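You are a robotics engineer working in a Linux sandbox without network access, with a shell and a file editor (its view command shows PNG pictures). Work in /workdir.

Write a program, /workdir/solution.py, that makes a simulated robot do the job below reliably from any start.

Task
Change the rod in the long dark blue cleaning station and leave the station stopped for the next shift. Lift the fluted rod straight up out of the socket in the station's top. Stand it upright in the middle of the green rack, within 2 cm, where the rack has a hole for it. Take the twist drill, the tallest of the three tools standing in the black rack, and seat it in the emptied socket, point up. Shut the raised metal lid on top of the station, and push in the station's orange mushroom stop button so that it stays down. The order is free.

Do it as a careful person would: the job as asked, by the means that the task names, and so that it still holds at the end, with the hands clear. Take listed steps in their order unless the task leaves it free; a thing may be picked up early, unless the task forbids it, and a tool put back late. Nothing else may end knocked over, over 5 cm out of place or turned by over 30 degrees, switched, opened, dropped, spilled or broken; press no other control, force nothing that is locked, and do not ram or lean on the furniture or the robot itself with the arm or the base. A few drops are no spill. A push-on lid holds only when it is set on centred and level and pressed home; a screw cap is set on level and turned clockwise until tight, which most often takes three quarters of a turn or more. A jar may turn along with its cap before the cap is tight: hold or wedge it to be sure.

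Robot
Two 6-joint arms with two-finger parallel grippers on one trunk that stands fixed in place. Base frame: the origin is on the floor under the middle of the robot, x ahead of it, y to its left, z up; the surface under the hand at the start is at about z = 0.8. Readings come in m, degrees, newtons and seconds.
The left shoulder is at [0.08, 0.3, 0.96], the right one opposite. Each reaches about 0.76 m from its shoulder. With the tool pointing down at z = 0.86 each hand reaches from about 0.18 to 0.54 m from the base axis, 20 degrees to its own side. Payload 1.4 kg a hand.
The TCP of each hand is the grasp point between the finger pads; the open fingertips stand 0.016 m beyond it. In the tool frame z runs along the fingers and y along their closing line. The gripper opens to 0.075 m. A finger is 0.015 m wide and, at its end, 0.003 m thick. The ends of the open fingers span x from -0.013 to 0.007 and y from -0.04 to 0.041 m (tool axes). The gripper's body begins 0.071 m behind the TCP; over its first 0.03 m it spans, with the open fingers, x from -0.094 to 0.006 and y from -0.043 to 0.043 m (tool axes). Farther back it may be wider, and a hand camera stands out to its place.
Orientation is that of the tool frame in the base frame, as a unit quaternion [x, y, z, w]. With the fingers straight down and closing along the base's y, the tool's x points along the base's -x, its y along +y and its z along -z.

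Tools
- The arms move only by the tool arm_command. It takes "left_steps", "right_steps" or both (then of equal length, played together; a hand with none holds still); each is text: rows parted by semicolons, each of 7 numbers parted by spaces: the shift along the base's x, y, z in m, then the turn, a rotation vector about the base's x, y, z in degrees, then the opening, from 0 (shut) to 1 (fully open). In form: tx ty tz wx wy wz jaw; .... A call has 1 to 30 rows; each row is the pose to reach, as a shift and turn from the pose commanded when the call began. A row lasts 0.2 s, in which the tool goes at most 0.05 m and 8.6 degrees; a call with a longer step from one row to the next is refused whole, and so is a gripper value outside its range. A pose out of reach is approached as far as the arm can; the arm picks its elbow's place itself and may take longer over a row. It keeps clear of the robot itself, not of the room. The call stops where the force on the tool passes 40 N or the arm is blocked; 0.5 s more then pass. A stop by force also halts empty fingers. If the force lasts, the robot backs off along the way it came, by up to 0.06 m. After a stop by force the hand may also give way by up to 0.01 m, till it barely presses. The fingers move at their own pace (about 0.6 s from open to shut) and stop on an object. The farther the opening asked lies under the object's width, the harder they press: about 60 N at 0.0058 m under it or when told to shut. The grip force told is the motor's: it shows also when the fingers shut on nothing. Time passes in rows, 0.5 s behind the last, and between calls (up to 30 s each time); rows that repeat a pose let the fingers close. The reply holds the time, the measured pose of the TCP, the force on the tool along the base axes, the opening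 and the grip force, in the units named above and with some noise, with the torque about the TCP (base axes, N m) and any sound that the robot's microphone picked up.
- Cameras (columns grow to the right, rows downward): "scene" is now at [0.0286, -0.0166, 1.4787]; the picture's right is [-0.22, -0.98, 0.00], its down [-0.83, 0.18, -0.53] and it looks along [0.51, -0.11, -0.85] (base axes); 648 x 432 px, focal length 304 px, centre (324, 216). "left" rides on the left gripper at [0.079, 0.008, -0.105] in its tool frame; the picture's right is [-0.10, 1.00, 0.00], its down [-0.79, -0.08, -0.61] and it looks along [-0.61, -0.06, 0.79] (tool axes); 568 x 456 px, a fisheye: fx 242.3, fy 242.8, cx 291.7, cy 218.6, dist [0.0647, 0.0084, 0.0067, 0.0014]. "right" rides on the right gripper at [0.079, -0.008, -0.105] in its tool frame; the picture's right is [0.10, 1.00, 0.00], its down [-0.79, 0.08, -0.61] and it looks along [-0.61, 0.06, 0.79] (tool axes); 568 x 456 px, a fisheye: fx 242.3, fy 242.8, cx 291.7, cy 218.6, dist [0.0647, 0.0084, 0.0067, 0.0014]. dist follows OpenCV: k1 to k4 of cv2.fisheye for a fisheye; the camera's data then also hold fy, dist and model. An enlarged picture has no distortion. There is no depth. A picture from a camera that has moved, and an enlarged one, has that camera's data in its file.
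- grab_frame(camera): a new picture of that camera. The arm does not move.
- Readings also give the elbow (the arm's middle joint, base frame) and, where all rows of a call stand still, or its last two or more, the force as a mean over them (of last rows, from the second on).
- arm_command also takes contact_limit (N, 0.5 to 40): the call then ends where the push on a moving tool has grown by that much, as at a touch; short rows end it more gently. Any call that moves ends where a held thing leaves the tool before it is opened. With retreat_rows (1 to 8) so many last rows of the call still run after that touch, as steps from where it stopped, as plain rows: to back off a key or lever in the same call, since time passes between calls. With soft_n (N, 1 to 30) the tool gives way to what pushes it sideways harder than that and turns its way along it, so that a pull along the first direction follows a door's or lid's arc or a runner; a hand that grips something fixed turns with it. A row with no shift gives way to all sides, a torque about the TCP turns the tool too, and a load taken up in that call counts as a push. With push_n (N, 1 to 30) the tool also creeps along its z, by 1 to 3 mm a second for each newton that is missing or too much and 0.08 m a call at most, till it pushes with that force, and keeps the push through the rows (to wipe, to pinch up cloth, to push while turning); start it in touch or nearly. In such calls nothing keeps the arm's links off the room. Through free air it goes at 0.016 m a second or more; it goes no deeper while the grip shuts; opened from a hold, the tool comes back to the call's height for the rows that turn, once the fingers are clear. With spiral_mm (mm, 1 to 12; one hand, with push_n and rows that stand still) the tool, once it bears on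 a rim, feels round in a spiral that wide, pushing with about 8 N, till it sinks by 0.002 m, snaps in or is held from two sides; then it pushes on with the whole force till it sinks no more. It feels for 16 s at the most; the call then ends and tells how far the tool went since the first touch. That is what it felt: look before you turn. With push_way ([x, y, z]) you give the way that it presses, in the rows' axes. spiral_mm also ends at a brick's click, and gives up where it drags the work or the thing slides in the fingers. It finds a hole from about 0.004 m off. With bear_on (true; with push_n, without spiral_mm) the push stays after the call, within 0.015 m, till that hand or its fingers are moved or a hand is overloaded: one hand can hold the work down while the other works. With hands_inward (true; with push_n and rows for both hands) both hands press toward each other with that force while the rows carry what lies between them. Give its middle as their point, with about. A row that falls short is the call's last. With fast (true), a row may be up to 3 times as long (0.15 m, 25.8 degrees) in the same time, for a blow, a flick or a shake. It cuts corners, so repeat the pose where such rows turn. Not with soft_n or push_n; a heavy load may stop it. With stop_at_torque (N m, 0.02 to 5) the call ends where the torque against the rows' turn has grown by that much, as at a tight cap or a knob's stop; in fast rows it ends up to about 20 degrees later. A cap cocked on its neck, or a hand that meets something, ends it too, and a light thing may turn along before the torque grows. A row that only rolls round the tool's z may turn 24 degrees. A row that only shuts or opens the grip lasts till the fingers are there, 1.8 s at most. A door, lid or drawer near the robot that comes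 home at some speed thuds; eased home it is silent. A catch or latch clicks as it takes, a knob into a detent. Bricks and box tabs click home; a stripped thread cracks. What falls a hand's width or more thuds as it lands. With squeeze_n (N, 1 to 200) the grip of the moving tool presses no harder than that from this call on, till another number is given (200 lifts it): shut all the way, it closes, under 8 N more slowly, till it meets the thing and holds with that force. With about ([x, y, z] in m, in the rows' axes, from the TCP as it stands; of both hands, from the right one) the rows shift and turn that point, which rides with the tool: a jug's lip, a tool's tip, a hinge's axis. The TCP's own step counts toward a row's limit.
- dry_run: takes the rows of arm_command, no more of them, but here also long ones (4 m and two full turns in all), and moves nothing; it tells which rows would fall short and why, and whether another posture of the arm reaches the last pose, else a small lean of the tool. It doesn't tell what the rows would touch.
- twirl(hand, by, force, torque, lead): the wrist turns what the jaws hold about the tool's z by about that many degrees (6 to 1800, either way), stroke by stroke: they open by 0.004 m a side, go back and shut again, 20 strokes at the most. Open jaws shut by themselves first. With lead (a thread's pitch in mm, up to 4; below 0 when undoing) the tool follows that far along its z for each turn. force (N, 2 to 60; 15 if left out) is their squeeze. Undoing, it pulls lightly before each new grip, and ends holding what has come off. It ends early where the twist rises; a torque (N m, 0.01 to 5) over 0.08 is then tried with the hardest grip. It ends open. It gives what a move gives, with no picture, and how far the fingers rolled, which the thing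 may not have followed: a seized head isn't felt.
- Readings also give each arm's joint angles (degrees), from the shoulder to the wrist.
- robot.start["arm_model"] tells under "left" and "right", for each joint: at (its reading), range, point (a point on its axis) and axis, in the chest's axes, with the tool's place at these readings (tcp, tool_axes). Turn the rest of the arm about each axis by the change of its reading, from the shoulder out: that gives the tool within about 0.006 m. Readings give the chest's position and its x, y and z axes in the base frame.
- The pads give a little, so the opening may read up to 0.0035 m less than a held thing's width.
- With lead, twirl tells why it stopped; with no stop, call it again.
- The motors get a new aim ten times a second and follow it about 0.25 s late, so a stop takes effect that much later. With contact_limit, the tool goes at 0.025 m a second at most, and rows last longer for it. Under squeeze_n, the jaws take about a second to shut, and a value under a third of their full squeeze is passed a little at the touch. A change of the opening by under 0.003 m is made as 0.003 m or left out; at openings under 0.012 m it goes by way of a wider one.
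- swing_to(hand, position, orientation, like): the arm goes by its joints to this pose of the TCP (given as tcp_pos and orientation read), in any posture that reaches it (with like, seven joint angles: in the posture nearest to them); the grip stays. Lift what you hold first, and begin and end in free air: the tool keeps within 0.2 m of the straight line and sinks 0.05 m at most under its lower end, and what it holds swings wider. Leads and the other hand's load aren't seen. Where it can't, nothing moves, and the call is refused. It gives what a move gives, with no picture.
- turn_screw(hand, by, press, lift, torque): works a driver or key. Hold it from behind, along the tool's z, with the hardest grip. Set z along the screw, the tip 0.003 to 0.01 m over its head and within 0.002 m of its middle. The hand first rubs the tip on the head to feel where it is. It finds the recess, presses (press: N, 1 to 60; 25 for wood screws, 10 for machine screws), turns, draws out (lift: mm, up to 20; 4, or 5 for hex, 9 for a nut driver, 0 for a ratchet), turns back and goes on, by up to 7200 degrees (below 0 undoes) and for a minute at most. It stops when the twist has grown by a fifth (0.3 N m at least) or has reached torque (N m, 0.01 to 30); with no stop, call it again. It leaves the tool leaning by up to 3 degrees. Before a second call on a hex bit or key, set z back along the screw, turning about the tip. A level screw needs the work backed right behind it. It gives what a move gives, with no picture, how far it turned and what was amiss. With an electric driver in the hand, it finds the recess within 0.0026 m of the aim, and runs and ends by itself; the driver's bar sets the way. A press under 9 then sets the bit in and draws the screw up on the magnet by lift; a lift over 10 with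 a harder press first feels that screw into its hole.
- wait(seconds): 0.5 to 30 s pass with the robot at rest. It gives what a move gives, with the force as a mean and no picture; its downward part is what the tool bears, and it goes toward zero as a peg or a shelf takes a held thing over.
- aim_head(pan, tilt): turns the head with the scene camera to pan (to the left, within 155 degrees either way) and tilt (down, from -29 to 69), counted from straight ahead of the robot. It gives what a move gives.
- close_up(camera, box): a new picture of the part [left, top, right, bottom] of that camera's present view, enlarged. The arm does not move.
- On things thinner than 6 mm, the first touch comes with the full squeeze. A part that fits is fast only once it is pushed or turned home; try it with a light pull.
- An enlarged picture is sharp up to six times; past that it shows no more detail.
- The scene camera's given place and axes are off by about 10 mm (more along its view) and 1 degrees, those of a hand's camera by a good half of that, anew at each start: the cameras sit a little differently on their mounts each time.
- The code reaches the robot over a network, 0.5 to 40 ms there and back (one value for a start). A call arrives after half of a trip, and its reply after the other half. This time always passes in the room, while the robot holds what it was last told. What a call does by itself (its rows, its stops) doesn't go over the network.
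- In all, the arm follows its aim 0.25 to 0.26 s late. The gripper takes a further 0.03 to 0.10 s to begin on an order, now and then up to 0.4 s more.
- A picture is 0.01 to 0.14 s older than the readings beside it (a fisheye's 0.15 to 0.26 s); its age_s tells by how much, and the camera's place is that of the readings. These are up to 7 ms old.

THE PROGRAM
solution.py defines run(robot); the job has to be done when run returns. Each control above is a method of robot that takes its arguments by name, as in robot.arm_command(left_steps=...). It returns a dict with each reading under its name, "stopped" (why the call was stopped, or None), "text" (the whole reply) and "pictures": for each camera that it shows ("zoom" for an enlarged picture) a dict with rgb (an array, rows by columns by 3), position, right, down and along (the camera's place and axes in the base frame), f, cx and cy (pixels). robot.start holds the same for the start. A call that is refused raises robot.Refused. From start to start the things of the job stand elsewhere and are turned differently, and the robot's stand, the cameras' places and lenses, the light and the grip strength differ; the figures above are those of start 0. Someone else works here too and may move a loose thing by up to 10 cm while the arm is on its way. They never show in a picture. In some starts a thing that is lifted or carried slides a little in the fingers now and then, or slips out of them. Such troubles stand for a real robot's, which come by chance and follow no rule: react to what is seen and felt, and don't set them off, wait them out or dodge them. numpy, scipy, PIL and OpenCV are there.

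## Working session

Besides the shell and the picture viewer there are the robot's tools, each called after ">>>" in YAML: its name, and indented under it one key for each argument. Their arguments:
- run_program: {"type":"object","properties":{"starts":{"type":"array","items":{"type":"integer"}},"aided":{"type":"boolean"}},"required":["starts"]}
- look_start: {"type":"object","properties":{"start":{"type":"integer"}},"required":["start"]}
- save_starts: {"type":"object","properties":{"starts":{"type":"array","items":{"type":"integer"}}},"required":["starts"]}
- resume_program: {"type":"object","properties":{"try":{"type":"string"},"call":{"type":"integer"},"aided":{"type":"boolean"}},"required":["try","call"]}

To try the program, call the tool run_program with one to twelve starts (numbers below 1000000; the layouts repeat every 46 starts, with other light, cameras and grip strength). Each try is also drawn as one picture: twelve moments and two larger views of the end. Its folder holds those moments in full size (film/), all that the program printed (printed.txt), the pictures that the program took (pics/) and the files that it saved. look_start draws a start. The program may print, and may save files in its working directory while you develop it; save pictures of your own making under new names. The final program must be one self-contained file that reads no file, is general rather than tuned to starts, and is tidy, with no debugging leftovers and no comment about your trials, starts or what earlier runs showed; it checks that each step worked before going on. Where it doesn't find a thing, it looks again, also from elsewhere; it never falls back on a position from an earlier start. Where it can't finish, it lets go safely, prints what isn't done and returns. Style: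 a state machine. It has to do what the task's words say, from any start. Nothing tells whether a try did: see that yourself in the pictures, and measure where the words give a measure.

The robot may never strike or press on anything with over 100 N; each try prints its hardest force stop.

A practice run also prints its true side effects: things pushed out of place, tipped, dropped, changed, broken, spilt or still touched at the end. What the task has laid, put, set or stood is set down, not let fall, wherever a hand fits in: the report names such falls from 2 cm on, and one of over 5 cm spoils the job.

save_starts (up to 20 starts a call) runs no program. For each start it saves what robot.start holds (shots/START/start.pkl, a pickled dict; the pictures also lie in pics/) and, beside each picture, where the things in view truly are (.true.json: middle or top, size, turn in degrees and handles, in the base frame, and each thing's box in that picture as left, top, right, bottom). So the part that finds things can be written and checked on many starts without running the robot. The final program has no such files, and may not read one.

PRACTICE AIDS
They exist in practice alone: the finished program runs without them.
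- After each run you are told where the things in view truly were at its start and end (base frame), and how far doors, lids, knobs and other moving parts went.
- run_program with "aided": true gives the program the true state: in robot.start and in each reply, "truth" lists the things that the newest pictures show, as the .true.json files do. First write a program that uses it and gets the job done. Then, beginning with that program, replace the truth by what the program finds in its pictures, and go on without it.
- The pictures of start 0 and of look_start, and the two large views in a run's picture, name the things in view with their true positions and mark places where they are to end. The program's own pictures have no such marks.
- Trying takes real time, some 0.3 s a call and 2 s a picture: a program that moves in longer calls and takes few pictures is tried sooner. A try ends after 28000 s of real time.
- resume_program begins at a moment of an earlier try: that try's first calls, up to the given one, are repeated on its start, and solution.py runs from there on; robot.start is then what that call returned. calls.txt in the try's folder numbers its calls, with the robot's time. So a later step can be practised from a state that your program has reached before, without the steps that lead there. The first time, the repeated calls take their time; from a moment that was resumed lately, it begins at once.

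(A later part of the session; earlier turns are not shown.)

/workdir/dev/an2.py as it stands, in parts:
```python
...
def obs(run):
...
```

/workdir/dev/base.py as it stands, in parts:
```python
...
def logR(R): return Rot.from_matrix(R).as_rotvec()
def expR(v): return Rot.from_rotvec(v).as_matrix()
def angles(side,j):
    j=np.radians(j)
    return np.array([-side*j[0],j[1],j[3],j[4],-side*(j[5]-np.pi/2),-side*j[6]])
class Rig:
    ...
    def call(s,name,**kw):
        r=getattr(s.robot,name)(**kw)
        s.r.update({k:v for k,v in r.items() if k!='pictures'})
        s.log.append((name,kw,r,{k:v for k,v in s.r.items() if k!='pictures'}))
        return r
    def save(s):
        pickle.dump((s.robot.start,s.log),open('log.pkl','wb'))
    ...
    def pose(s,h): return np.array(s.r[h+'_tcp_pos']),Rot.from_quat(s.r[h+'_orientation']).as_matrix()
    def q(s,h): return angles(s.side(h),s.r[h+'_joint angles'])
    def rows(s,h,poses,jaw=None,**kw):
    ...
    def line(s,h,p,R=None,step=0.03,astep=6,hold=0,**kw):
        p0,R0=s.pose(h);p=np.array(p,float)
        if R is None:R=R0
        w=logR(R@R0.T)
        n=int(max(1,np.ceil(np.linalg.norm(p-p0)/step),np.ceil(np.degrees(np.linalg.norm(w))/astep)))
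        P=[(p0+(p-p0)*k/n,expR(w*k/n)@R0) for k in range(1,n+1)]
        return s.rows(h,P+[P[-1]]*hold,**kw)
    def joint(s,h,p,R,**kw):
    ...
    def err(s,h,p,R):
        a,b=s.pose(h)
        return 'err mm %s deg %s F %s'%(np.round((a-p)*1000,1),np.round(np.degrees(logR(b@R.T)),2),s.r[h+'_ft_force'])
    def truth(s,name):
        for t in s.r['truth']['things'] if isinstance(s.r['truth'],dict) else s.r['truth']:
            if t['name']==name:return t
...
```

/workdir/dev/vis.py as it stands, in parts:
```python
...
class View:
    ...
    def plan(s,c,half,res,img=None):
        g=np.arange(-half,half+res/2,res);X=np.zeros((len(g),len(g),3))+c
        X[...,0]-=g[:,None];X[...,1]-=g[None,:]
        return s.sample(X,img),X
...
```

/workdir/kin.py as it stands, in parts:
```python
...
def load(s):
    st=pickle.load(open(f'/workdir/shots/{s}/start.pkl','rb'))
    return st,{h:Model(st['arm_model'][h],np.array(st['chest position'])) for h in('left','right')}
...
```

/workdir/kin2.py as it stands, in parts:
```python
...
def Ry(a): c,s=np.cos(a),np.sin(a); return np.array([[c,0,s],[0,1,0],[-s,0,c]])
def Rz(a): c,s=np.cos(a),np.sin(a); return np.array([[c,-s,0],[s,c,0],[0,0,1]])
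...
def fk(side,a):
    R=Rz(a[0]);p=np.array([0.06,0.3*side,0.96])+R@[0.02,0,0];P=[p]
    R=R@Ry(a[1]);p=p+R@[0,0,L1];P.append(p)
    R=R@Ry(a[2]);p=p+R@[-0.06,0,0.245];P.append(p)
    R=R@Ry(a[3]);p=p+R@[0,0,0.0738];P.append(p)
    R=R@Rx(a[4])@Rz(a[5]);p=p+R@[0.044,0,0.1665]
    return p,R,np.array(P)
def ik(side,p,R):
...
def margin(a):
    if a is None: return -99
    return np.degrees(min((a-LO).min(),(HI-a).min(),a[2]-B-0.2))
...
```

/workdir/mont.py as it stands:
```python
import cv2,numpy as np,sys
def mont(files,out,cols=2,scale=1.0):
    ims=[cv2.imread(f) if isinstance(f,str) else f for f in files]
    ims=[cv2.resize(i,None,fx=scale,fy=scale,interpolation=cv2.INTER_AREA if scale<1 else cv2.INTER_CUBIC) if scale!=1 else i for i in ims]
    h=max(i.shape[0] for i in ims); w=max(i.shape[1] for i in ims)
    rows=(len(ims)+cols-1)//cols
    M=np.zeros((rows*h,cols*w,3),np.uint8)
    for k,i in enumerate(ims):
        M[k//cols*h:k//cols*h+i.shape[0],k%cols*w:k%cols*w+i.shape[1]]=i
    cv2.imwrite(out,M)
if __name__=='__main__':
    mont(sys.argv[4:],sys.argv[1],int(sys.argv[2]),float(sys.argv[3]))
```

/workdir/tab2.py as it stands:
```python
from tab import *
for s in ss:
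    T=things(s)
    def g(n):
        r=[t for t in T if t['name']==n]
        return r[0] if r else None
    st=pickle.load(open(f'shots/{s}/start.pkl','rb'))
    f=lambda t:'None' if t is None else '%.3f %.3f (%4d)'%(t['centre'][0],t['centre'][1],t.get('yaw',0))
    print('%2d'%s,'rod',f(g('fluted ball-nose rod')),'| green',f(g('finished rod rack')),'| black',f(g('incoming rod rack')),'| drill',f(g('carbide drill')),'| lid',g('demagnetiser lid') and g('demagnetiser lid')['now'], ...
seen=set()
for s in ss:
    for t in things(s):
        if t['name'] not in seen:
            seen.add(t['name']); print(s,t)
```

View /workdir/pics/m.png

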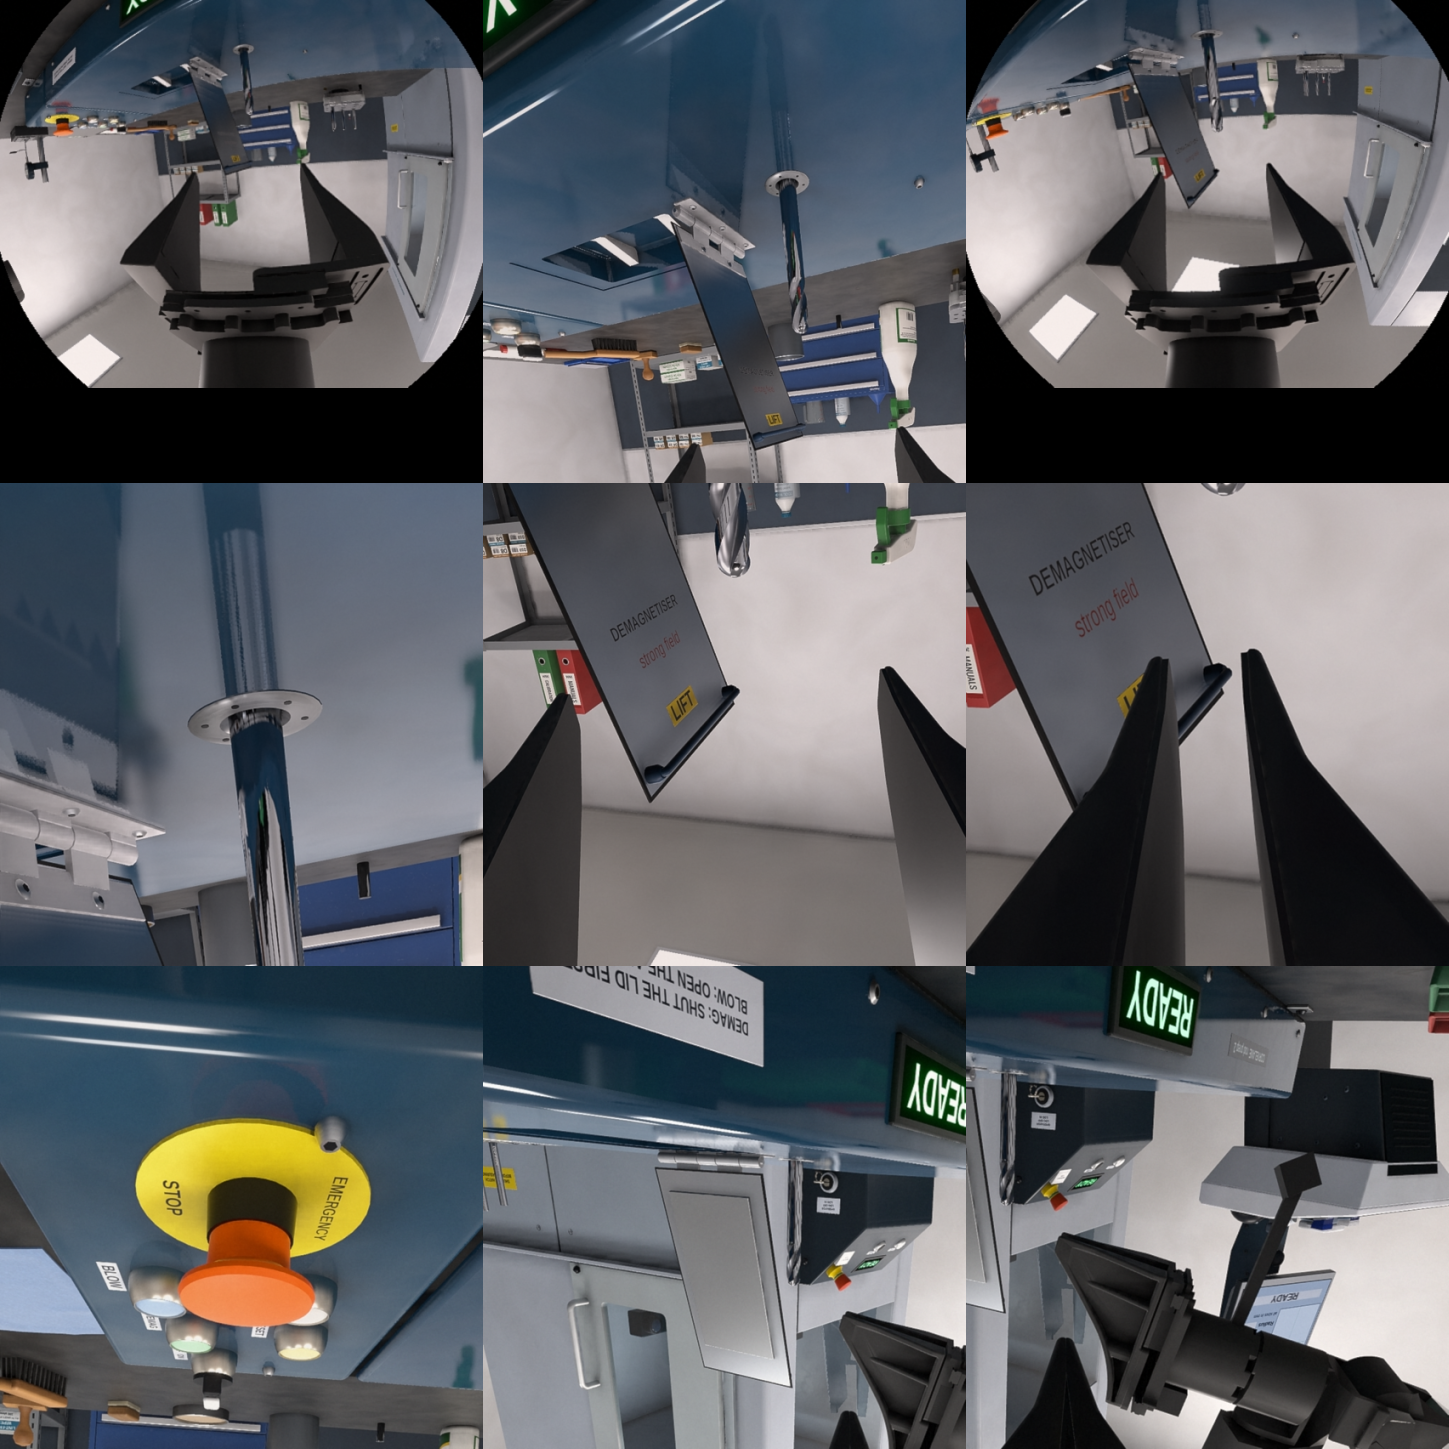

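```bash
cd /workdir; cat > solution.py <<'E'
import sys; sys.path.insert(0,'/workdir/dev')
from vis import *
D=np.radians([-1.41,-0.8,1.2,-2.09,-1.21,0.19])
def nom(p,R): return fk(1,ik(1,np.array(p),R)-D)[:2]
def run(robot):
    g=Rig(robot);S=np.array([0.742,0.061,0.877]);E=np.array([0.696,-0.337,0.904])
    for h in('left','right'):
        p,R=g.pose(h);g.line(h,p+[0,0,0.1],jaw=0)
    h='right'
    R=pose(-3,40)
    g.joint('right',E+[-0.04,0,0.07],R);g.call('wait',seconds=0.5)
    v=View(g.call('grab_frame',camera='right')['pictures']['right'])
    I,X=v.plan(E*[1,1,0]+[0,0,0.878],0.08,0.0005,v.rgb);I=I.astype(float)
    m=(I[...,0]>1.8*I[...,2])&(I[...,1]>0.75*I[...,0])&(I[...,0]>80);m&=X[...,0]<X[m][:,0].min()+0.07
    P=X[m];r=(P[:,1].max()-P[:,1].min())/2;c=np.array([P[:,0].min()+r,(P[:,1].max()+P[:,1].min())/2,0.878]);c=v.p+(c-v.p)*0.036/r
    print('disc',c,r)
    g.line(h,c+[-0.008,0,0.06]);print(g.pose(h)[0],g.r[h+'_ft_force'])
    for k in range(12):
        p,R=g.pose(h);r=g.line(h,p+[0,0,-0.006],hold=1)
        g.call('grab_frame',camera='right');t=g.truth('station emergency stop')
        print(g.pose(h)[0],g.r[h+'_ft_force'],t and t['now'],[l for l in r['text'].split('\n') if not l.startswith(('left','right','chest','head'))])
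        if t and t['now']>0.0055:break
    g.line(h,c+[-0.008,0,0.09]);g.call('grab_frame',camera='right');print(g.truth('station emergency stop'))
    g.line(h,[0.5,-0.3,1.0])
    h='left';R=pose(-22,8)
    g.joint(h,*nom([0.68,0.10,1.0],R));g.line(h,*nom([0.74,0.075,0.985],R))
    for y in np.arange(0.05,-0.07,-0.015):
        if margin(ik(1,np.array([0.735,y,0.98]),pose(-25,5)))<-5:break
        r=g.line(h,*nom([0.735,y,0.98],pose(-25,5)));g.call('grab_frame',camera='scene');t=g.truth('demagnetiser lid')
        print(y,g.pose(h)[0],g.r[h+'_ft_force'],t and t['now'],[l for l in r['text'].split('\n') if not l.startswith(('left','right','chest','head'))])
    r=g.call('wait',seconds=3);g.call('grab_frame',camera='scene');print(g.truth('demagnetiser lid'),r['text'][-200:])
    g.save()
E
```

```text
(no output)
```

>>> run_program:
  starts: [1]
  aided: true

```text
start 1: the program ran to its end; ended at 36 s after 53 calls; force stops 0; side effects: none; picture: runs/008_start1/film.png
truly, at the start (base frame, m): fluted ball-nose rod middle [0.742, 0.061, 0.906], turned 0.0 degrees; finished rod rack middle [0.28, 0.128, 0.817], turned 49.0 degrees; carbide drill middle [0.366, -0.119, 0.852], turned 141.0 degrees; station rod socket top [0.742, 0.061, 0.856], turned 0.0 degrees; demagnetiser lid middle [0.764, 0.01, 0.946], turned to 105.0 degrees (shut 0.0, open 105.0); station emergency stop middle [0.696, -0.337, 0.899], slid to 0.0 (shut 0.0, open 0.006); thick end mill middle [0.451, 0.348, 0.81], turned -90.0 degrees; red rod tray middle [0.451, 0.36, 0.808], turned 0.0 degrees; green rod tray middle [0.451, 0.22, 0.808], turned 0.0 degrees; grey rod tray middle [0.535, -0.32, 0.808], turned 0.0 degrees; carbide rod blank middle [0.535,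 -0.358, 0.809], turned -90.0 degrees; short end mill middle [0.334, 0.131, 0.844], turned 49.0 degrees; short end mill middle [0.404, -0.119, 0.844], turned -125.0 degrees; incoming rod rack middle [0.366, -0.1, 0.817], turned 0.0 degrees; short end mill middle [0.328, -0.081, 0.844], turned 47.0 degrees
truly, at the end (base frame, m): fluted ball-nose rod middle [0.742, 0.061, 0.906], turned 0.0 degrees; finished rod rack middle [0.28, 0.128, 0.817], turned 49.0 degrees; carbide drill middle [0.366, -0.119, 0.852], turned 141.0 degrees; demagnetiser lid middle [0.764, -0.073, 0.874], turned to -0.0 degrees (shut 0.0, open 105.0); station emergency stop middle [0.696, -0.337, 0.899], slid to 0.0 (shut 0.0, open 0.006); grey rod tray middle [0.535, -0.32, 0.808], turned 0.0 degrees; carbide rod blank middle [0.535, -0.358, 0.809], turned -90.0 degrees; short end mill middle [0.404, -0.119, 0.844], turned -125.0 degrees; incoming rod rack middle [0.366, -0.1, 0.817], turned 0.0 degrees; short end mill middle [0.328, -0.081, 0.844], turned 47.0 degrees; steel setting block middle [1.018, 0.032, 0.811], turned 0.0 degrees; station power selector middle [0.862, -0.35, 0.895], turned to 60.0 degrees (shut 0.0, open 60.0); green rod tray middle [0.451, 0.22, 0.808], turned 0.0 degrees; short end mill middle [0.334, 0.131, 0.844], turned 49.0 degrees
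truly, parts that move: demagnetiser lid turns from 0 (shut) to 105 (open) degrees: 105 at the start, -0 to 105 on the way, -0 at the end; station emergency stop slides from 0 (shut) to 6 (open) mm: 0 at the start, 0 to 0.2 on the way, 0 at the end; station power selector turns from 0 (shut) to 60 (open) degrees: 60 at the start, 60 to 60 on the way, 60 at the end; stop button slides from 0 (shut) to 4 (open) mm: -0 at the start, -0 to -0 on the way, -0 at the end; blow button slides from 0 (shut) to 4 (open) mm: -0 at the start, -0 to -0 on the way, -0 at the end; demag button slides from 0 (shut) to 4 (open) mm: -0 at the start, -0 to -0 on the way, -0 at the end; reset button slides from 0 (shut) to 4 (open) mm: -0 at the start, -0 to -0 on the way, -0 at the end
disc [ 0.7044 -0.3353  0.8831] 0.037750000000000034
[ 0.6985 -0.3375  0.9445] [-11.9, 0.2, -1.2]
[ 0.6996 -0.3372  0.9435] [1.4, -0.6, 2.4] 0.0 ['clock: 7.8']
[ 0.6987 -0.337   0.9367] [1.9, -0.2, 1.3] 0.0 ['clock: 8.8']
[ 0.6997 -0.3367  0.9321] [1.5, 0.2, 3.2] 0.0 ['clock: 9.8']
[ 0.7025 -0.337   0.9317] [3.2, -1.0, 3.4] 0.0001 ['clock: 10.8']
[ 0.7055 -0.3372  0.9306] [3.0, 0.4, 3.2] 0.0001 ['clock: 11.7']
[ 0.7086 -0.3373  0.928 ] [3.1, -0.4, 3.5] 0.0001 ['clock: 12.7']
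[ 0.7102 -0.3374  0.9262] [2.5, -1.3, 3.6] 0.0001 ['clock: 13.7']
[ 0.7119 -0.3377  0.9244] [1.9, -1.1, 4.0] 0.0001 ['clock: 14.7']
[ 0.7139 -0.3374  0.9229] [1.8, -0.3, 4.5] 0.0002 ['clock: 15.7']
[ 0.7154 -0.3374  0.921 ] [1.4, -0.6, 4.9] 0.0002 ['clock: 16.6']
[ 0.7167 -0.3378  0.9197] [0.1, -0.5, 6.8] 0.0002 ['clock: 17.6']
[ 0.7183 -0.3377  0.9185] [-0.3, -0.4, 6.0] 0.0002 ['clock: 18.6']
{'name': 'station emergency stop', 'centre': [0.696, -0.337, 0.899], 'handles': [[0.696, -0.337, 0.904]], 'moves': 'slides', 'axis': [0.0, 0.0, -1.0], 'now': 0.0001, 'shut_open': [0.0, 0.006]}
0.05 [0.7411 0.0644 0.9718] [-9.4, 2.1, -0.8] 105.0 ['clock: 26.4']
0.035 [0.7396 0.0459 0.968 ] [-9.0, 3.4, 0.7] 105.0 ['clock: 27.2']
0.020000000000000004 [0.7412 0.0318 0.9756] [-10.7, 4.1, 0.0] 105.0 ['clock: 28.0']
0.0050000000000000044 [0.742  0.0219 0.9728] [-12.2, 5.4, 0.1] 101.0 ['clock: 28.8']
-0.009999999999999995 [0.7409 0.0034 0.9713] [-12.1, 6.4, 0.4] 91.3 ['clock: 29.5']
-0.024999999999999994 [ 0.74   -0.0132  0.9693] [-9.8, 5.1, 0.1] 81.5 ['clock: 30.3']
-0.039999999999999994 [ 0.7403 -0.0279  0.9725] [-4.2, 2.4, 0.2] 58.3 ['clock: 31.1']
-0.05499999999999999 [ 0.7407 -0.0412  0.9565] [8.9, -4.3, -2.0] -0.0 ['clock: 31.9', 'heard: click']
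{'name': 'demagnetiser lid', 'centre': [0.764, -0.073, 0.874], 'handles': [[0.764, -0.146, 0.881]], 'moves': 'turns', 'axis': [-1.0, 0.0, 0.0], 'pivot': [0.725, -0.004, 0.878], 'now': -0.0, 'shut_open': [0.0, 105.0]} 0, 114.5, 14.0, 93.2, 2.6]
right_elbow: [0.0829, -0.2991, 1.2243]
chest position: [-0.0003, -0.0001, 0.9602]
chest axes: [[1.0, 0.0, 0.0], [0.0, 1.0, 0.0], [0.0, 0.0, 1.0]]
head pan, tilt: [1.4, 60.4]
```

```bash
cd /workdir; cat > dev/an3.py <<'E'
import sys;sys.path.insert(0,'/workdir/dev');sys.path.insert(0,'/workdir')
from vis import *
def chain(sd,a):
    p,R,P=fk(sd,a)
    y=Rz(a[0])[:,1];R4=Rz(a[0])@Ry(a[1]+a[2]+a[3])
    A=np.array([[0,0,1],y,y,y,R4[:,0],R[:,2]]);O=np.array([[0.06,0.3*sd,0.96],P[0],P[1],P[2],P[3],P[3]])
    return p,R,O,A
st,log=pickle.load(open(sys.argv[1]+'/log.pkl','rb'))
for h,sd in(('right',-1),('left',1)):
  p=np.array(st[h+'_tcp_pos']);R=Rot.from_quat(st[h+'_orientation']).as_matrix()
  for name,kw,r,full in log:
    if name=='arm_command' and h+'_steps' in kw:
        x=np.array(kw[h+'_steps'].split(';')[-1].split(),float);p=p+x[:3];R=expR(np.radians(x[3:6]))@R
        a=angles(sd,full[h+'_joint angles']);c=ik(sd,p,R);t,Rt,O,A=chain(sd,a)
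        tau=np.cross(A,t-O)@np.array(full[h+'_ft_force'])+A@np.array(full[h+'_wrist_torque'])
        print(h[0],np.round(1000*(p-t),1),None if c is None else np.round(np.degrees(c-a),1),np.round(tau,2))
E
python3 dev/an3.py runs/008_start1
```

```text
r [1.2 0.1 4.4] [ 0.  -0.4 -0.6  0.2  0.   0. ] [-0.3   1.02  1.68  0.82  0.13 -0.05]
r [ 3.3  0.4 -3.8] [ 0.   0.8 -0.5 -0.4 -0.1 -0. ] [ 0.68  0.44  0.61  0.46 -0.14  0.06]
r [ 0.9  2.1 -4.6] [ 0.2  1.1 -1.4  1.   0.2  0.3] [-0.28  0.86  2.56  2.31  0.04 -0.03]
r [ -0.1   2.2 -10. ] [ 0.2  1.  -0.1  0.   0.2  0.3] [-0.31 -1.49 -1.23 -0.63  0.08 -0.05]
r [ 0.9  2.1 -8.8] [ 0.2  0.9  0.  -0.4  0.2  0.3] [-0.02 -0.81 -0.85 -0.52 -0.01 -0.04]
r [ -0.3   1.1 -10. ] [ 0.1  0.9  0.2 -0.2  0.2  0.3] [ 0.22 -1.91 -1.48 -0.66 -0.11  0.03]
r [ -3.1   1.3 -16.3] [ 0.1  1.   0.8 -0.1  0.2  0.3] [-0.45 -2.12 -1.94 -1.06  0.07 -0.08]
r [ -5.7   1.4 -19.8] [0.1 1.  1.  0.5 0.2 0.3] [ 0.45 -1.99 -1.81 -0.96 -0.17 -0.01]
r [ -9.1   2.7 -24.5] [0.2 1.2 0.9 1.6 0.2 0.3] [-0.07 -2.17 -1.95 -1.01 -0.04 -0.02]
r [-10.6   1.7 -28.1] [0.1 1.3 1.2 1.7 0.2 0.3] [-0.68 -2.25 -1.92 -0.95  0.14 -0.1 ]
r [-12.7   3.  -33.5] [0.2 1.6 1.4 2.  0.2 0.3] [-0.62 -2.48 -1.96 -0.91  0.13 -0.04]
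r [-14.4   1.9 -37. ] [0.1 1.8 1.4 2.4 0.2 0.3] [-0.07 -2.83 -2.19 -1.01 -0.04 -0.01]
r [-15.8   1.9 -40.7] [0.1 2.  1.5 2.6 0.2 0.2] [-0.28 -3.05 -2.26 -0.99  0.01 -0.02]
r [-17.2   2.  -45.9] [0.1 2.4 1.6 2.7 0.2 0.2] [-0.31 -4.2  -2.8  -1.1   0.07 -0.02]
r [-18.8   2.1 -50.6] [0.1 2.6 2.  2.6 0.2 0.2] [-0.2  -3.73 -2.43 -0.94 -0.01 -0.03]
r [-14.2   3.2 -11. ] [ 0.2 -0.7  1.3  3.1  0.2  0.3] [-0.2  -0.98 -2.24 -1.71  0.   -0.06]
r [-3.3  1.   0.6] [ 0.2 -0.6  0.3  0.6  0.3  0.3] [-0.07 -0.38 -1.83 -1.26 -0.02 -0.03]
l [ 1.5 -0.1  4.6] [ 0.1 -0.4 -0.7  0.2  0.2 -0.1] [-0.13  0.84  1.1   0.41  0.1   0.02]
l [-0.1 -2.5 -9.5] [-0.1  0.9  0.5 -1.   0.4  0.2] [ 0.09 -0.96 -0.11 -0.02  0.03 -0.01]
l [ 1.3 -2.9 -6.6] [-0.2  1.1 -0.9  0.2  0.2  0.3] [ 0.21 -0.29  1.86  1.13  0.11 -0.1 ]
l [ 0.1 -4.5 -7.7] [-0.3  1.1 -0.4 -0.6  0.4  0.2] [-0.73  0.39  1.58  0.83  0.26 -0.06]
l [ 0.6 -1.6 -4. ] [-0.2  0.6 -0.3 -0.4 -0.3  0.2] [ 0.01 -0.57  0.89  0.53  0.14 -0.03]
l [-0.4 -1.1 -8.3] [-0.2  0.6 -0.1  0.4 -0.4 -0.1] [-0.14 -0.27  1.22  0.69  0.21 -0.04]
l [-1.9 -4.3 -9.1] [-0.3  0.7 -0.1  0.4  0.  -0.4] [ 0.27 -0.37  1.29  0.8   0.03  0.  ]
l [-1.7 -3.8 -9.1] [-0.2  0.8 -0.5  0.8  0.5 -0.4] [ 0.7  -0.55  1.09  0.77 -0.08  0.13]
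l [-1.2 -2.6 -6.6] [-0.1  0.6 -0.2  0.4  0.3 -0.2] [ 0.37 -0.21  0.93  0.75 -0.05  0.07]
l [-0.3 -0.3 -8.8] [-0.   0.3  0.9 -0.8 -0.1 -0.1] [ 0.23 -0.22  0.24  0.29 -0.04 -0.01]
l [-0.1 -0.4  7.5] [-0.  -1.1  1.3 -1.1 -0.1 -0.2] [ 0.08  1.64  0.56 -0.1   0.05 -0.01]
```

```bash
cd /workdir; cat >> dev/base.py <<'E'
def chain(sd,a):
    p,R,P=fk(sd,a)
    y=Rz(a[0])[:,1];R4=Rz(a[0])@Ry(a[1]+a[2]+a[3])
    A=np.array([[0,0,1],y,y,y,R4[:,0],R[:,2]]);O=np.array([[0.06,0.3*sd,0.96],P[0],P[1],P[2],P[3],P[3]])
    return p,R,O,A
def extra(r): return [l for l in r['text'].split('\n') if not l.startswith(('left_','right_','chest','head')) and 'allow' not in l]
E
cat > solution.py <<'E'
import sys; sys.path.insert(0,'/workdir/dev')
from vis import *
def run(robot):
    g=Rig(robot);E=np.array(g.truth('station emergency stop')['handles'][0]);own=abs(robot.start['head pan, tilt'][0]-1.4)<0.1
    for h in('left','right'):
        p,R=g.pose(h);g.line(h,p+[0,0,0.1],jaw=0)
    h='right'
    R=pose(-3,40)
    g.joint('right',E+[-0.04,0,0.07],R);g.call('wait',seconds=0.5)
    v=View(g.call('grab_frame',camera='right')['pictures']['right'])
    I,X=v.plan(E*[1,1,0]+[0,0,0.878],0.08,0.0005,v.rgb);I=I.astype(float)
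    m=(I[...,0]>1.8*I[...,2])&(I[...,1]>0.75*I[...,0])&(I[...,0]>80);m&=X[...,0]<X[m][:,0].min()+0.07
    P=X[m];r=(P[:,1].max()-P[:,1].min())/2;c=np.array([P[:,0].min()+r,(P[:,1].max()+P[:,1].min())/2,0.878]);c=v.p+(c-v.p)*0.036/r
    print('disc',c,r)
    g.line(h,c+[-0.012,0,0.06]);g.line(h,c+[-0.012,0,0.04]);print(g.pose(h)[0],g.r[h+'_ft_force'])
    def rep(r):
        g.call('grab_frame',camera='right');t=g.truth('station emergency stop')
        print(g.pose(h)[0],np.round(np.degrees(g.q(h)),1),g.r[h+'_ft_force'],t and t['now'],extra(r));return t and t['now']>0.0055
    if own:
        a=g.q(h);p,R,O,A=chain(-1,a);J=np.cross(A,p+R@[0,0,0.012]-O);K=np.array([80,80,80,10,10,10.])
        last=(p,R)
        for F in np.arange(3,31,3):
            nx=fk(-1,a+J@[0,0,-F]/K)[:2];p0,R0=g.pose(h)
            r=g.line(h,p0+nx[0]-last[0],nx[1]@last[1].T@R0,step=0.01,hold=2);last=nx
            if rep(r) or r['stopped']:break
        p0,R0=g.pose(h);r=g.line(h,p0+p-last[0]+[0,0,0.03],R@last[1].T@R0,step=0.02);rep(r)
    else:
        for F in (10,20,30):
            r=g.rows(h,[g.pose(h)]*20,push_n=F,push_way=[0,0,-1])
            if rep(r):break
        r=g.line(h,g.pose(h)[0]+[0,0,0.05]);rep(r)
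    g.save()
E
```

```text
(no output)
```

>>> run_program:
  starts: [1,2]
  aided: true

```text
start 1: the program ran to its end; ended at 15 s after 15 calls; force stops 0; side effects: none; picture: runs/009_start1/film.png
truly, at the start (base frame, m): fluted ball-nose rod middle [0.742, 0.061, 0.906], turned 0.0 degrees; finished rod rack middle [0.28, 0.128, 0.817], turned 49.0 degrees; carbide drill middle [0.366, -0.119, 0.852], turned 141.0 degrees; station rod socket top [0.742, 0.061, 0.856], turned 0.0 degrees; demagnetiser lid middle [0.764, 0.01, 0.946], turned to 105.0 degrees (shut 0.0, open 105.0); station emergency stop middle [0.696, -0.337, 0.899], slid to 0.0 (shut 0.0, open 0.006); thick end mill middle [0.451, 0.348, 0.81], turned -90.0 degrees; red rod tray middle [0.451, 0.36, 0.808], turned 0.0 degrees; green rod tray middle [0.451, 0.22, 0.808], turned 0.0 degrees; grey rod tray middle [0.535, -0.32, 0.808], turned 0.0 degrees; carbide rod blank middle [0.535, -0.358, 0.809], turned -90.0 degrees; short end mill middle [0.334, 0.131, 0.844], turned 49.0 degrees; short end mill middle [0.404, -0.119, 0.844], turned -125.0 degrees; incoming rod rack middle [0.366, -0.1, 0.817], turned 0.0 degrees; short end mill middle [0.328, -0.081, 0.844], turned 47.0 degrees
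truly, at the end (base frame, m): fluted ball-nose rod middle [0.742, 0.061, 0.906], turned 0.0 degrees; finished rod rack middle [0.28, 0.128, 0.817], turned 49.0 degrees; carbide drill middle [0.366, -0.119, 0.852], turned 141.0 degrees; station rod socket top [0.742, 0.061, 0.856], turned 0.0 degrees; demagnetiser lid middle [0.764, 0.01, 0.946], turned to 105.0 degrees (shut 0.0, open 105.0); station emergency stop middle [0.696, -0.337, 0.893], slid to 0.006 (shut 0.0, open 0.006); stop button middle [0.757, -0.311, 0.882], slid to -0.0 (shut 0.0, open 0.004); blow button middle [0.761, -0.372, 0.882], slid to -0.0 (shut 0.0, open 0.004); demag button middle [0.811, -0.361, 0.882], slid to -0.0 (shut 0.0, open 0.004); reset button middle [0.81, -0.305, 0.882], slid to -0.0 (shut 0.0, open 0.004); station power selector middle [0.862, -0.35, 0.895], turned to 60.0 degrees (shut 0.0, open 60.0); thick end mill middle [0.451, 0.348, 0.81], turned -90.0 degrees; red rod tray middle [0.451, 0.36, 0.808], turned 0.0 degrees; green rod tray middle [0.451, 0.22, 0.808], turned 0.0 degrees; carbide rod blank middle [0.535, -0.358, 0.809], turned -90.0 degrees; grey rod tray middle [0.535, -0.32, 0.808], turned 0.0 degrees
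truly, parts that move: demagnetiser lid turns from 0 (shut) to 105 (open) degrees: 105 at the start, 105 to 105 on the way, 105 at the end; station emergency stop slides from 0 (shut) to 6 (open) mm: 0 at the start, 0 to 6 on the way, 6 at the end; station power selector turns from 0 (shut) to 60 (open) degrees: 60 at the start, 60 to 60 on the way, 60 at the end; stop button slides from 0 (shut) to 4 (open) mm: -0 at the start, -0 to -0 on the way, -0 at the end; blow button slides from 0 (shut) to 4 (open) mm: -0 at the start, -0 to -0 on the way, -0 at the end; demag button slides from 0 (shut) to 4 (open) mm: -0 at the start, -0 to -0 on the way, -0 at the end; reset button slides from 0 (shut) to 4 (open) mm: -0 at the start, -0 to -0 on the way, -0 at the end
disc [ 0.703  -0.3355  0.8837] 0.038000000000000034
[ 0.6948 -0.3369  0.9324] [6.0, -0.1, 3.0]
[ 0.6948 -0.3361  0.9304] [-3.3 50.3 56.7 21.4 -0.2 -0.4] [-6.7, 0.4, 2.7] 0.0001 ['clock: 9.4']
[ 0.6948 -0.3359  0.9288] [-3.3 50.6 56.4 21.7 -0.2 -0.4] [-4.4, 0.3, 5.7] 0.0003 ['clock: 11.2']
[ 0.6928 -0.336   0.9216] [-3.3 51.2 56.2 22.3 -0.3 -0.3] [-5.2, 0.6, 8.1] 0.006 ['clock: 12.9', 'heard: click']
[ 0.6953 -0.3357  0.9565] [-3.2 50.7 50.  28.  -0.2 -0.3] [4.6, 0.1, 0.9] 0.006 ['clock: 14.9']

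start 2: the program ran to its end; ended at 18 s after 13 calls; force stops 0; side effects: none; picture: runs/009_start2/film.png
truly, at the start (base frame, m): fluted ball-nose rod middle [0.742, 0.061, 0.906], turned 0.0 degrees; finished rod rack middle [0.308, 0.12, 0.817], turned 165.0 degrees; carbide drill middle [0.408, -0.119, 0.852], turned 141.0 degrees; station rod socket top [0.742, 0.061, 0.856], turned 0.0 degrees; demagnetiser lid middle [0.764, 0.01, 0.946], turned to 105.0 degrees (shut 0.0, open 105.0); station emergency stop middle [0.696, -0.337, 0.899], slid to 0.0 (shut 0.0, open 0.006); thick end mill middle [0.493, 0.348, 0.81], turned -90.0 degrees; red rod tray middle [0.493, 0.36, 0.808], turned 0.0 degrees; green rod tray middle [0.493, 0.22, 0.808], turned 0.0 degrees; grey rod tray middle [0.535, -0.32, 0.808], turned 0.0 degrees; carbide rod blank middle [0.535, -0.358, 0.809], turned -90.0 degrees; short end mill middle [0.281, 0.167, 0.844], turned 165.0 degrees; short end mill middle [0.446, -0.119, 0.844], turned -125.0 degrees; incoming rod rack middle [0.408, -0.1, 0.817], turned 0.0 degrees; short end mill middle [0.37, -0.081, 0.844], turned 47.0 degrees
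truly, at the end (base frame, m): fluted ball-nose rod middle [0.742, 0.061, 0.906], turned 0.0 degrees; finished rod rack middle [0.308, 0.12, 0.817], turned 165.0 degrees; carbide drill middle [0.408, -0.119, 0.852], turned 141.0 degrees; station rod socket top [0.742, 0.061, 0.856], turned 0.0 degrees; demagnetiser lid middle [0.764, 0.01, 0.946], turned to 105.0 degrees (shut 0.0, open 105.0); station emergency stop middle [0.696, -0.337, 0.893], slid to 0.006 (shut 0.0, open 0.006); station power selector middle [0.862, -0.35, 0.895], turned to 60.0 degrees (shut 0.0, open 60.0); thick end mill middle [0.493, 0.348, 0.81], turned -90.0 degrees; red rod tray middle [0.493, 0.36, 0.808], turned 0.0 degrees; green rod tray middle [0.493, 0.22, 0.808], turned 0.0 degrees; short end mill middle [0.281, 0.167, 0.844], turned 165.0 degrees; carbide rod blank middle [0.535, -0.358, 0.809], turned -90.0 degrees; grey rod tray middle [0.535, -0.32, 0.808], turned 0.0 degrees; wiping cloth middle [0.992, -0.542, 0.801], its own corners [[0.916, -0.637, 0.802], [1.081, -0.618, 0.801], [1.066, -0.452, 0.801], [0.9, -0.47, 0.801]], 100% lying open; short end mill middle [0.446, -0.119, 0.844], turned -125.0 degrees; short end mill middle [0.37, -0.081, 0.844], turned 47.0 degrees
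truly, parts that move: demagnetiser lid turns from 0 (shut) to 105 (open) degrees: 105 at the start, 105 to 105 on the way, 105 at the end; station emergency stop slides from 0 (shut) to 6 (open) mm: 0 at the start, 0 to 6 on the way, 6 at the end; station power selector turns from 0 (shut) to 60 (open) degrees: 60 at the start, 60 to 60 on the way, 60 at the end; stop button slides from 0 (shut) to 4 (open) mm: -0 at the start, -0 to -0 on the way, -0 at the end; blow button slides from 0 (shut) to 4 (open) mm: -0 at the start, -0 to -0 on the way, -0 at the end; reset button slides from 0 (shut) to 4 (open) mm: -0 at the start, -0 to -0 on the way, -0 at the end; demag button slides from 0 (shut) to 4 (open) mm: -0 at the start, -0 to -0 on the way, -0 at the end
disc [ 0.7106 -0.3417  0.8688] 0.03325000000000003
[ 0.7048 -0.3432  0.919 ] [-5.9, 1.2, 1.2]
[ 0.7265 -0.345   0.902 ] [-4.  55.1 59.7  6.  -0.7 -0.5] [-2.0, 0.1, 6.9] 0.0003 ['clock: 12.3']
STOPPED stopped in row 20 (right hand): the arm was blocked (hand on something outside); the commanded pose is now the measured one
[ 0.76   -0.347   0.8936] [ -4.   60.2  61.3 -12.2  -0.9  -0.5] [-0.9, 0.1, 1.1] 0.006 ['clock: 17.4', 'heard: click', 'stops so far: 1', 'stopped in row 20 (right hand): the arm was blocked (hand on something outside); the commanded pose is now the measured one']
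[ 0.7545 -0.3476  0.9181] [-4.1 57.9 57.2 -2.7 -0.9 -0.5] [-7.1, 1.7, -1.6] 0.006 ['clock: 18.3', 'stops so far: 1']
```

```bash
cd /workdir
cat > solution.py <<'E'
import sys; sys.path.insert(0,'/workdir/dev')
from vis import *
def run(robot):
    g=Rig(robot);rng=np.random.default_rng(0);B=np.array(g.truth('incoming rod rack')['centre'])
    for h in('left','right'):
        p,R=g.pose(h);g.line(h,p+[0,0,0.1])
    g.joint('right',[0.25,-0.55,1.0],pose(-50,70))
    h='left';out=[]
    for p,R,pic in((B+[0,0.0,0.16],pose(-85,30),True),(np.array([0.69,0.19,0.99]),pose(-10,15),False)):
        r=g.call('swing_to',hand=h,position=list(p),orientation=list(Rot.from_matrix(R).as_quat()));print(extra(r),g.err(h,p,R))
        a0=ik(1,p,R);c=a0.copy();last=(p,R)
        for k in range(24):
            if k%3==0:sg=rng.choice([-1,1],6);step=sg*np.array([0.8,2.2,2.4,2,1,1])*rng.uniform(0.5,1.2,6)
            else: step=sg*rng.uniform(0.05,0.5,6)
            c=a0+np.clip(c+np.radians(step)-a0,-0.05,0.05)
            nx=fk(1,c)[:2];n=2
            txt='; '.join(' '.join('%.5f'%v for v in np.r_[(nx[0]-last[0])*j/n,np.degrees(logR(nx[1]@last[1].T))*j/n,1]) for j in(1,2))
            r=g.call('arm_command',left_steps=txt);last=nx;a1=ik(1,*g.pose(h))
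            g.call('wait',seconds=0.5);a2=ik(1,*g.pose(h))
            if pic:g.call('grab_frame',camera=h)
            out.append((c.copy(),a1,a2,g.q(h)))
    pickle.dump(out,open('fr.pkl','wb'))
    g.save()
E
```

```text
(no output)
```

>>> run_program:
  starts: [6,13]
  aided: true

```text
start 6: the program ran to its end; ended at 102 s after 125 calls; force stops 0; side effects: none; picture: runs/010_start6/film.png
truly, at the start (base frame, m): fluted ball-nose rod middle [0.742, 0.061, 0.906], turned 0.0 degrees; finished rod rack middle [0.373, 0.115, 0.817], turned 126.0 degrees; carbide drill middle [0.45, -0.184, 0.852], turned 141.0 degrees; station rod socket top [0.742, 0.061, 0.856], turned 0.0 degrees; demagnetiser lid middle [0.764, 0.01, 0.946], turned to 105.0 degrees (shut 0.0, open 105.0); station emergency stop middle [0.696, -0.337, 0.899], slid to 0.0 (shut 0.0, open 0.006); short end mill middle [0.382, 0.168, 0.844], turned 126.0 degrees; short end mill middle [0.488, -0.184, 0.844], turned -125.0 degrees; thick end mill middle [0.535, 0.283, 0.81], turned -90.0 degrees; red rod tray middle [0.535, 0.295, 0.808], turned 0.0 degrees; grey rod tray middle [0.535, -0.32, 0.808], turned 0.0 degrees; incoming rod rack middle [0.45, -0.165, 0.817], turned 0.0 degrees; short end mill middle [0.412, -0.146, 0.844], turned 47.0 degrees; carbide rod blank middle [0.535, -0.358, 0.809], turned -90.0 degrees; green rod tray middle [0.535, 0.155, 0.808], turned 0.0 degrees; blow button middle [0.761, -0.372, 0.882], slid to -0.0 (shut 0.0, open 0.004)
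truly, at the end (base frame, m): fluted ball-nose rod middle [0.742, 0.061, 0.906], turned 0.0 degrees; finished rod rack middle [0.373, 0.115, 0.817], turned 126.0 degrees; carbide drill middle [0.45, -0.184, 0.852], turned 141.0 degrees; station rod socket top [0.742, 0.061, 0.856], turned 0.0 degrees; demagnetiser lid middle [0.764, 0.01, 0.946], turned to 105.0 degrees (shut 0.0, open 105.0); station emergency stop middle [0.696, -0.337, 0.899], slid to 0.0 (shut 0.0, open 0.006); thick end mill middle [0.535, 0.283, 0.81], turned -90.0 degrees; green rod tray middle [0.535, 0.155, 0.808], turned 0.0 degrees; red rod tray middle [0.535, 0.295, 0.808], turned 0.0 degrees; short end mill middle [0.382, 0.168, 0.844], turned 126.0 degrees; carbide rod blank middle [0.535, -0.358, 0.809], turned -90.0 degrees; steel setting block middle [1.018, 0.032, 0.811], turned 0.0 degrees; tube cap middle [0.5, -0.865, 0.901], turned 0.0 degrees; grey rod tray middle [0.535, -0.32, 0.808], turned 0.0 degrees; packing tube middle [0.5, -0.865, 0.85], turned 0.0 degrees; tube cap middle [0.55, -0.865, 0.901], turned 0.0 degrees
truly, parts that move: demagnetiser lid turns from 0 (shut) to 105 (open) degrees: 105 at the start, 105 to 105 on the way, 105 at the end; station emergency stop slides from 0 (shut) to 6 (open) mm: 0 at the start, 0 to 0 on the way, 0 at the end; blow button slides from 0 (shut) to 4 (open) mm: -0 at the start, -0 to -0 on the way, -0 at the end
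['clock: 6.0'] err mm [-6.6 -4.4  5.7] deg [-0.24 -0.1  -0.45] F [-11.4, 7.9, -2.4]
['clock: 55.1'] err mm [ 2.8 10.  -5.5] deg [0.74 0.51 0.99] F [5.6, 0.2, -1.6]

start 13: the program ran to its end; ended at 103 s after 125 calls; force stops 0; side effects: none; picture: runs/010_start13/film.png
truly, at the start (base frame, m): fluted ball-nose rod middle [0.742, 0.061, 0.906], turned 0.0 degrees; finished rod rack middle [0.364, 0.076, 0.817], turned 159.0 degrees; carbide drill middle [0.415, -0.119, 0.852], turned 141.0 degrees; station rod socket top [0.742, 0.061, 0.856], turned 0.0 degrees; demagnetiser lid middle [0.764, 0.01, 0.946], turned to 105.0 degrees (shut 0.0, open 105.0); station emergency stop middle [0.696, -0.337, 0.899], slid to 0.0 (shut 0.0, open 0.006); thick end mill middle [0.5, 0.348, 0.81], turned -90.0 degrees; red rod tray middle [0.5, 0.36, 0.808], turned 0.0 degrees; green rod tray middle [0.5, 0.22, 0.808], turned 0.0 degrees; grey rod tray middle [0.535, -0.32, 0.808], turned 0.0 degrees; carbide rod blank middle [0.535, -0.358, 0.809], turned -90.0 degrees; short end mill middle [0.342, 0.125, 0.844], turned 159.0 degrees; short end mill middle [0.453, -0.119, 0.844], turned -125.0 degrees; incoming rod rack middle [0.415, -0.1, 0.817], turned 0.0 degrees; short end mill middle [0.377, -0.081, 0.844], turned 47.0 degrees
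truly, at the end (base frame, m): fluted ball-nose rod middle [0.742, 0.061, 0.906], turned 0.0 degrees; finished rod rack middle [0.364, 0.076, 0.817], turned 159.0 degrees; carbide drill middle [0.415, -0.119, 0.852], turned 141.0 degrees; station rod socket top [0.742, 0.061, 0.856], turned 0.0 degrees; demagnetiser lid middle [0.764, 0.01, 0.946], turned to 105.0 degrees (shut 0.0, open 105.0); station emergency stop middle [0.696, -0.337, 0.899], slid to 0.0 (shut 0.0, open 0.006); green rod tray middle [0.5, 0.22, 0.808], turned 0.0 degrees; thick end mill middle [0.5, 0.348, 0.81], turned -90.0 degrees; red rod tray middle [0.5, 0.36, 0.808], turned 0.0 degrees; carbide rod blank middle [0.535, -0.358, 0.809], turned -90.0 degrees; short end mill middle [0.342, 0.125, 0.844], turned 159.0 degrees; grey rod tray middle [0.535, -0.32, 0.808], turned 0.0 degrees; tube cap middle [0.5, -0.865, 0.901], turned 0.0 degrees; steel setting block middle [1.018, 0.032, 0.811], turned 0.0 degrees; packing tube middle [0.5, -0.865, 0.85], turned 0.0 degrees; short end mill middle [0.453, -0.119, 0.844], turned -125.0 degrees
truly, parts that move: demagnetiser lid turns from 0 (shut) to 105 (open) degrees: 105 at the start, 105 to 105 on the way, 105 at the end; station emergency stop slides from 0 (shut) to 6 (open) mm: 0 at the start, 0 to 0 on the way, 0 at the end
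['clock: 6.0'] err mm [ 0.4 -1.9  5.6] deg [-0.59 -0.46 -0.07] F [-1.2, 0.4, 0.0]
['clock: 55.8'] err mm [-1.4  8.7  1.7] deg [0.36 0.13 0.88] F [-6.2, 0.9, 0.6]
```

```bash
cd /workdir; cat > dev/an4.py <<'E'
import sys;sys.path.insert(0,'/workdir/dev');sys.path.insert(0,'/workdir')
from vis import *
from an2 import obs
from PIL import Image,ImageDraw
W=Image.new('RGB',(1500,1000),'white');d=ImageDraw.Draw(W)
for ri,run in enumerate(sys.argv[1:]):
    o=pickle.load(open(run+'/fr.pkl','rb'));C,A1,A2,Q=[np.degrees(np.array(x)) for x in zip(*o)]
    for s in(slice(0,24),slice(24,48)):
        mv=np.diff(A2[s],axis=0);lag=(C-A2)[s][1:]
        print('plus ',' '.join('%5.2f+-%.2f'%(lag[mv[:,j]>0.1,j].mean(),lag[mv[:,j]>0.1,j].std()) for j in range(6)))
        print('minus',' '.join('%5.2f+-%.2f'%(lag[mv[:,j]<-0.1,j].mean(),lag[mv[:,j]<-0.1,j].std()) for j in range(6)),'creep',np.round(np.abs(A2-A1)[s].max(0),2))
    racks,out=obs(run);out=[x for x in out if x['k']==0];print(len(out))
    T=[];M=[]
    for x in out:
        full=x['full'];a=ik(1,np.array(full['left_tcp_pos']),Rot.from_quat(full['left_orientation']).as_matrix());p,R,O,A=chain(1,a)
        J=np.vstack([np.cross(A,x['p0']-O).T,A.T]);T.append(np.degrees(np.linalg.solve(J,np.r_[x['p']-x['p0'],logR(x['R']@x['R0'].T)])));M.append(np.degrees(a))
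    T=np.array(T);M=np.array(M);T-=T.mean(0);M-=M.mean(0)
    for j in range(6):
        ox,oy=125+250*j,125+500*ri
        d.line([(ox+35*(c-C[:24,j].mean()),oy-35*(a-C[:24,j].mean())) for c,a in zip(C[:24,j],A2[:24,j])],fill='blue')
        for c,a in zip(C[:24,j],A2[:24,j]):u,v=ox+35*(c-C[:24,j].mean()),oy-35*(a-C[:24,j].mean());d.ellipse([u-2,v-2,u+2,v+2],fill='black')
        oy+=250;d.line([(ox+40*m,oy-120*t) for m,t in zip(M[:,j],T[:,j])],fill='red');d.rectangle([ox-120,oy-120,ox+120,oy+120],outline='grey')
        for m,t in zip(M[:,j],T[:,j]):u,v=ox+40*m,oy-120*t;d.ellipse([u-2,v-2,u+2,v+2],fill='black')
W.save('/workdir/pics/m.png')
E
python3 dev/an4.py runs/010_start6 runs/010_start13
```

```text
plus   0.20+-0.10  0.61+-0.40  0.25+-0.41 -0.31+-0.41  0.23+-0.20  0.18+-0.14
minus -0.18+-0.07 -0.76+-0.10 -0.25+-0.48 -0.18+-0.32 -0.18+-0.17 -0.28+-0.12 creep [0.04 0.12 0.47 0.26 0.18 0.07]
plus   0.26+-0.07  0.70+-0.19  0.45+-0.36  0.27+-0.33 -0.00+-0.24  0.34+-0.20
minus -0.23+-0.05 -0.97+-0.30 -0.51+-0.32 -0.47+-0.48  0.02+-0.17 -0.27+-0.13 creep [0.06 0.04 0.11 0.33 0.22 0.05]
0/workdir/dev/an4.py:17: RuntimeWarning: Mean of empty slice.
  T=np.array(T);M=np.array(M);T-=T.mean(0);M-=M.mean(0)
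numpy/_core/_methods.py:144: RuntimeWarning: invalid value encountered in scalar divide
  ret = ret.dtype.type(ret / rcount)
Traceback (most recent call last):
  File "/workdir/dev/an4.py", line 22, in <module>
    oy+=250;d.line([(ox+40*m,oy-120*t) for m,t in zip(M[:,j],T[:,j])],fill='red');d.rectangle([ox-120,oy-120,ox+120,oy+120],outline='grey')
                                                      ~^^^^^
IndexError: too many indices for array: array is 1-dimensional, but 2 were indexed
```

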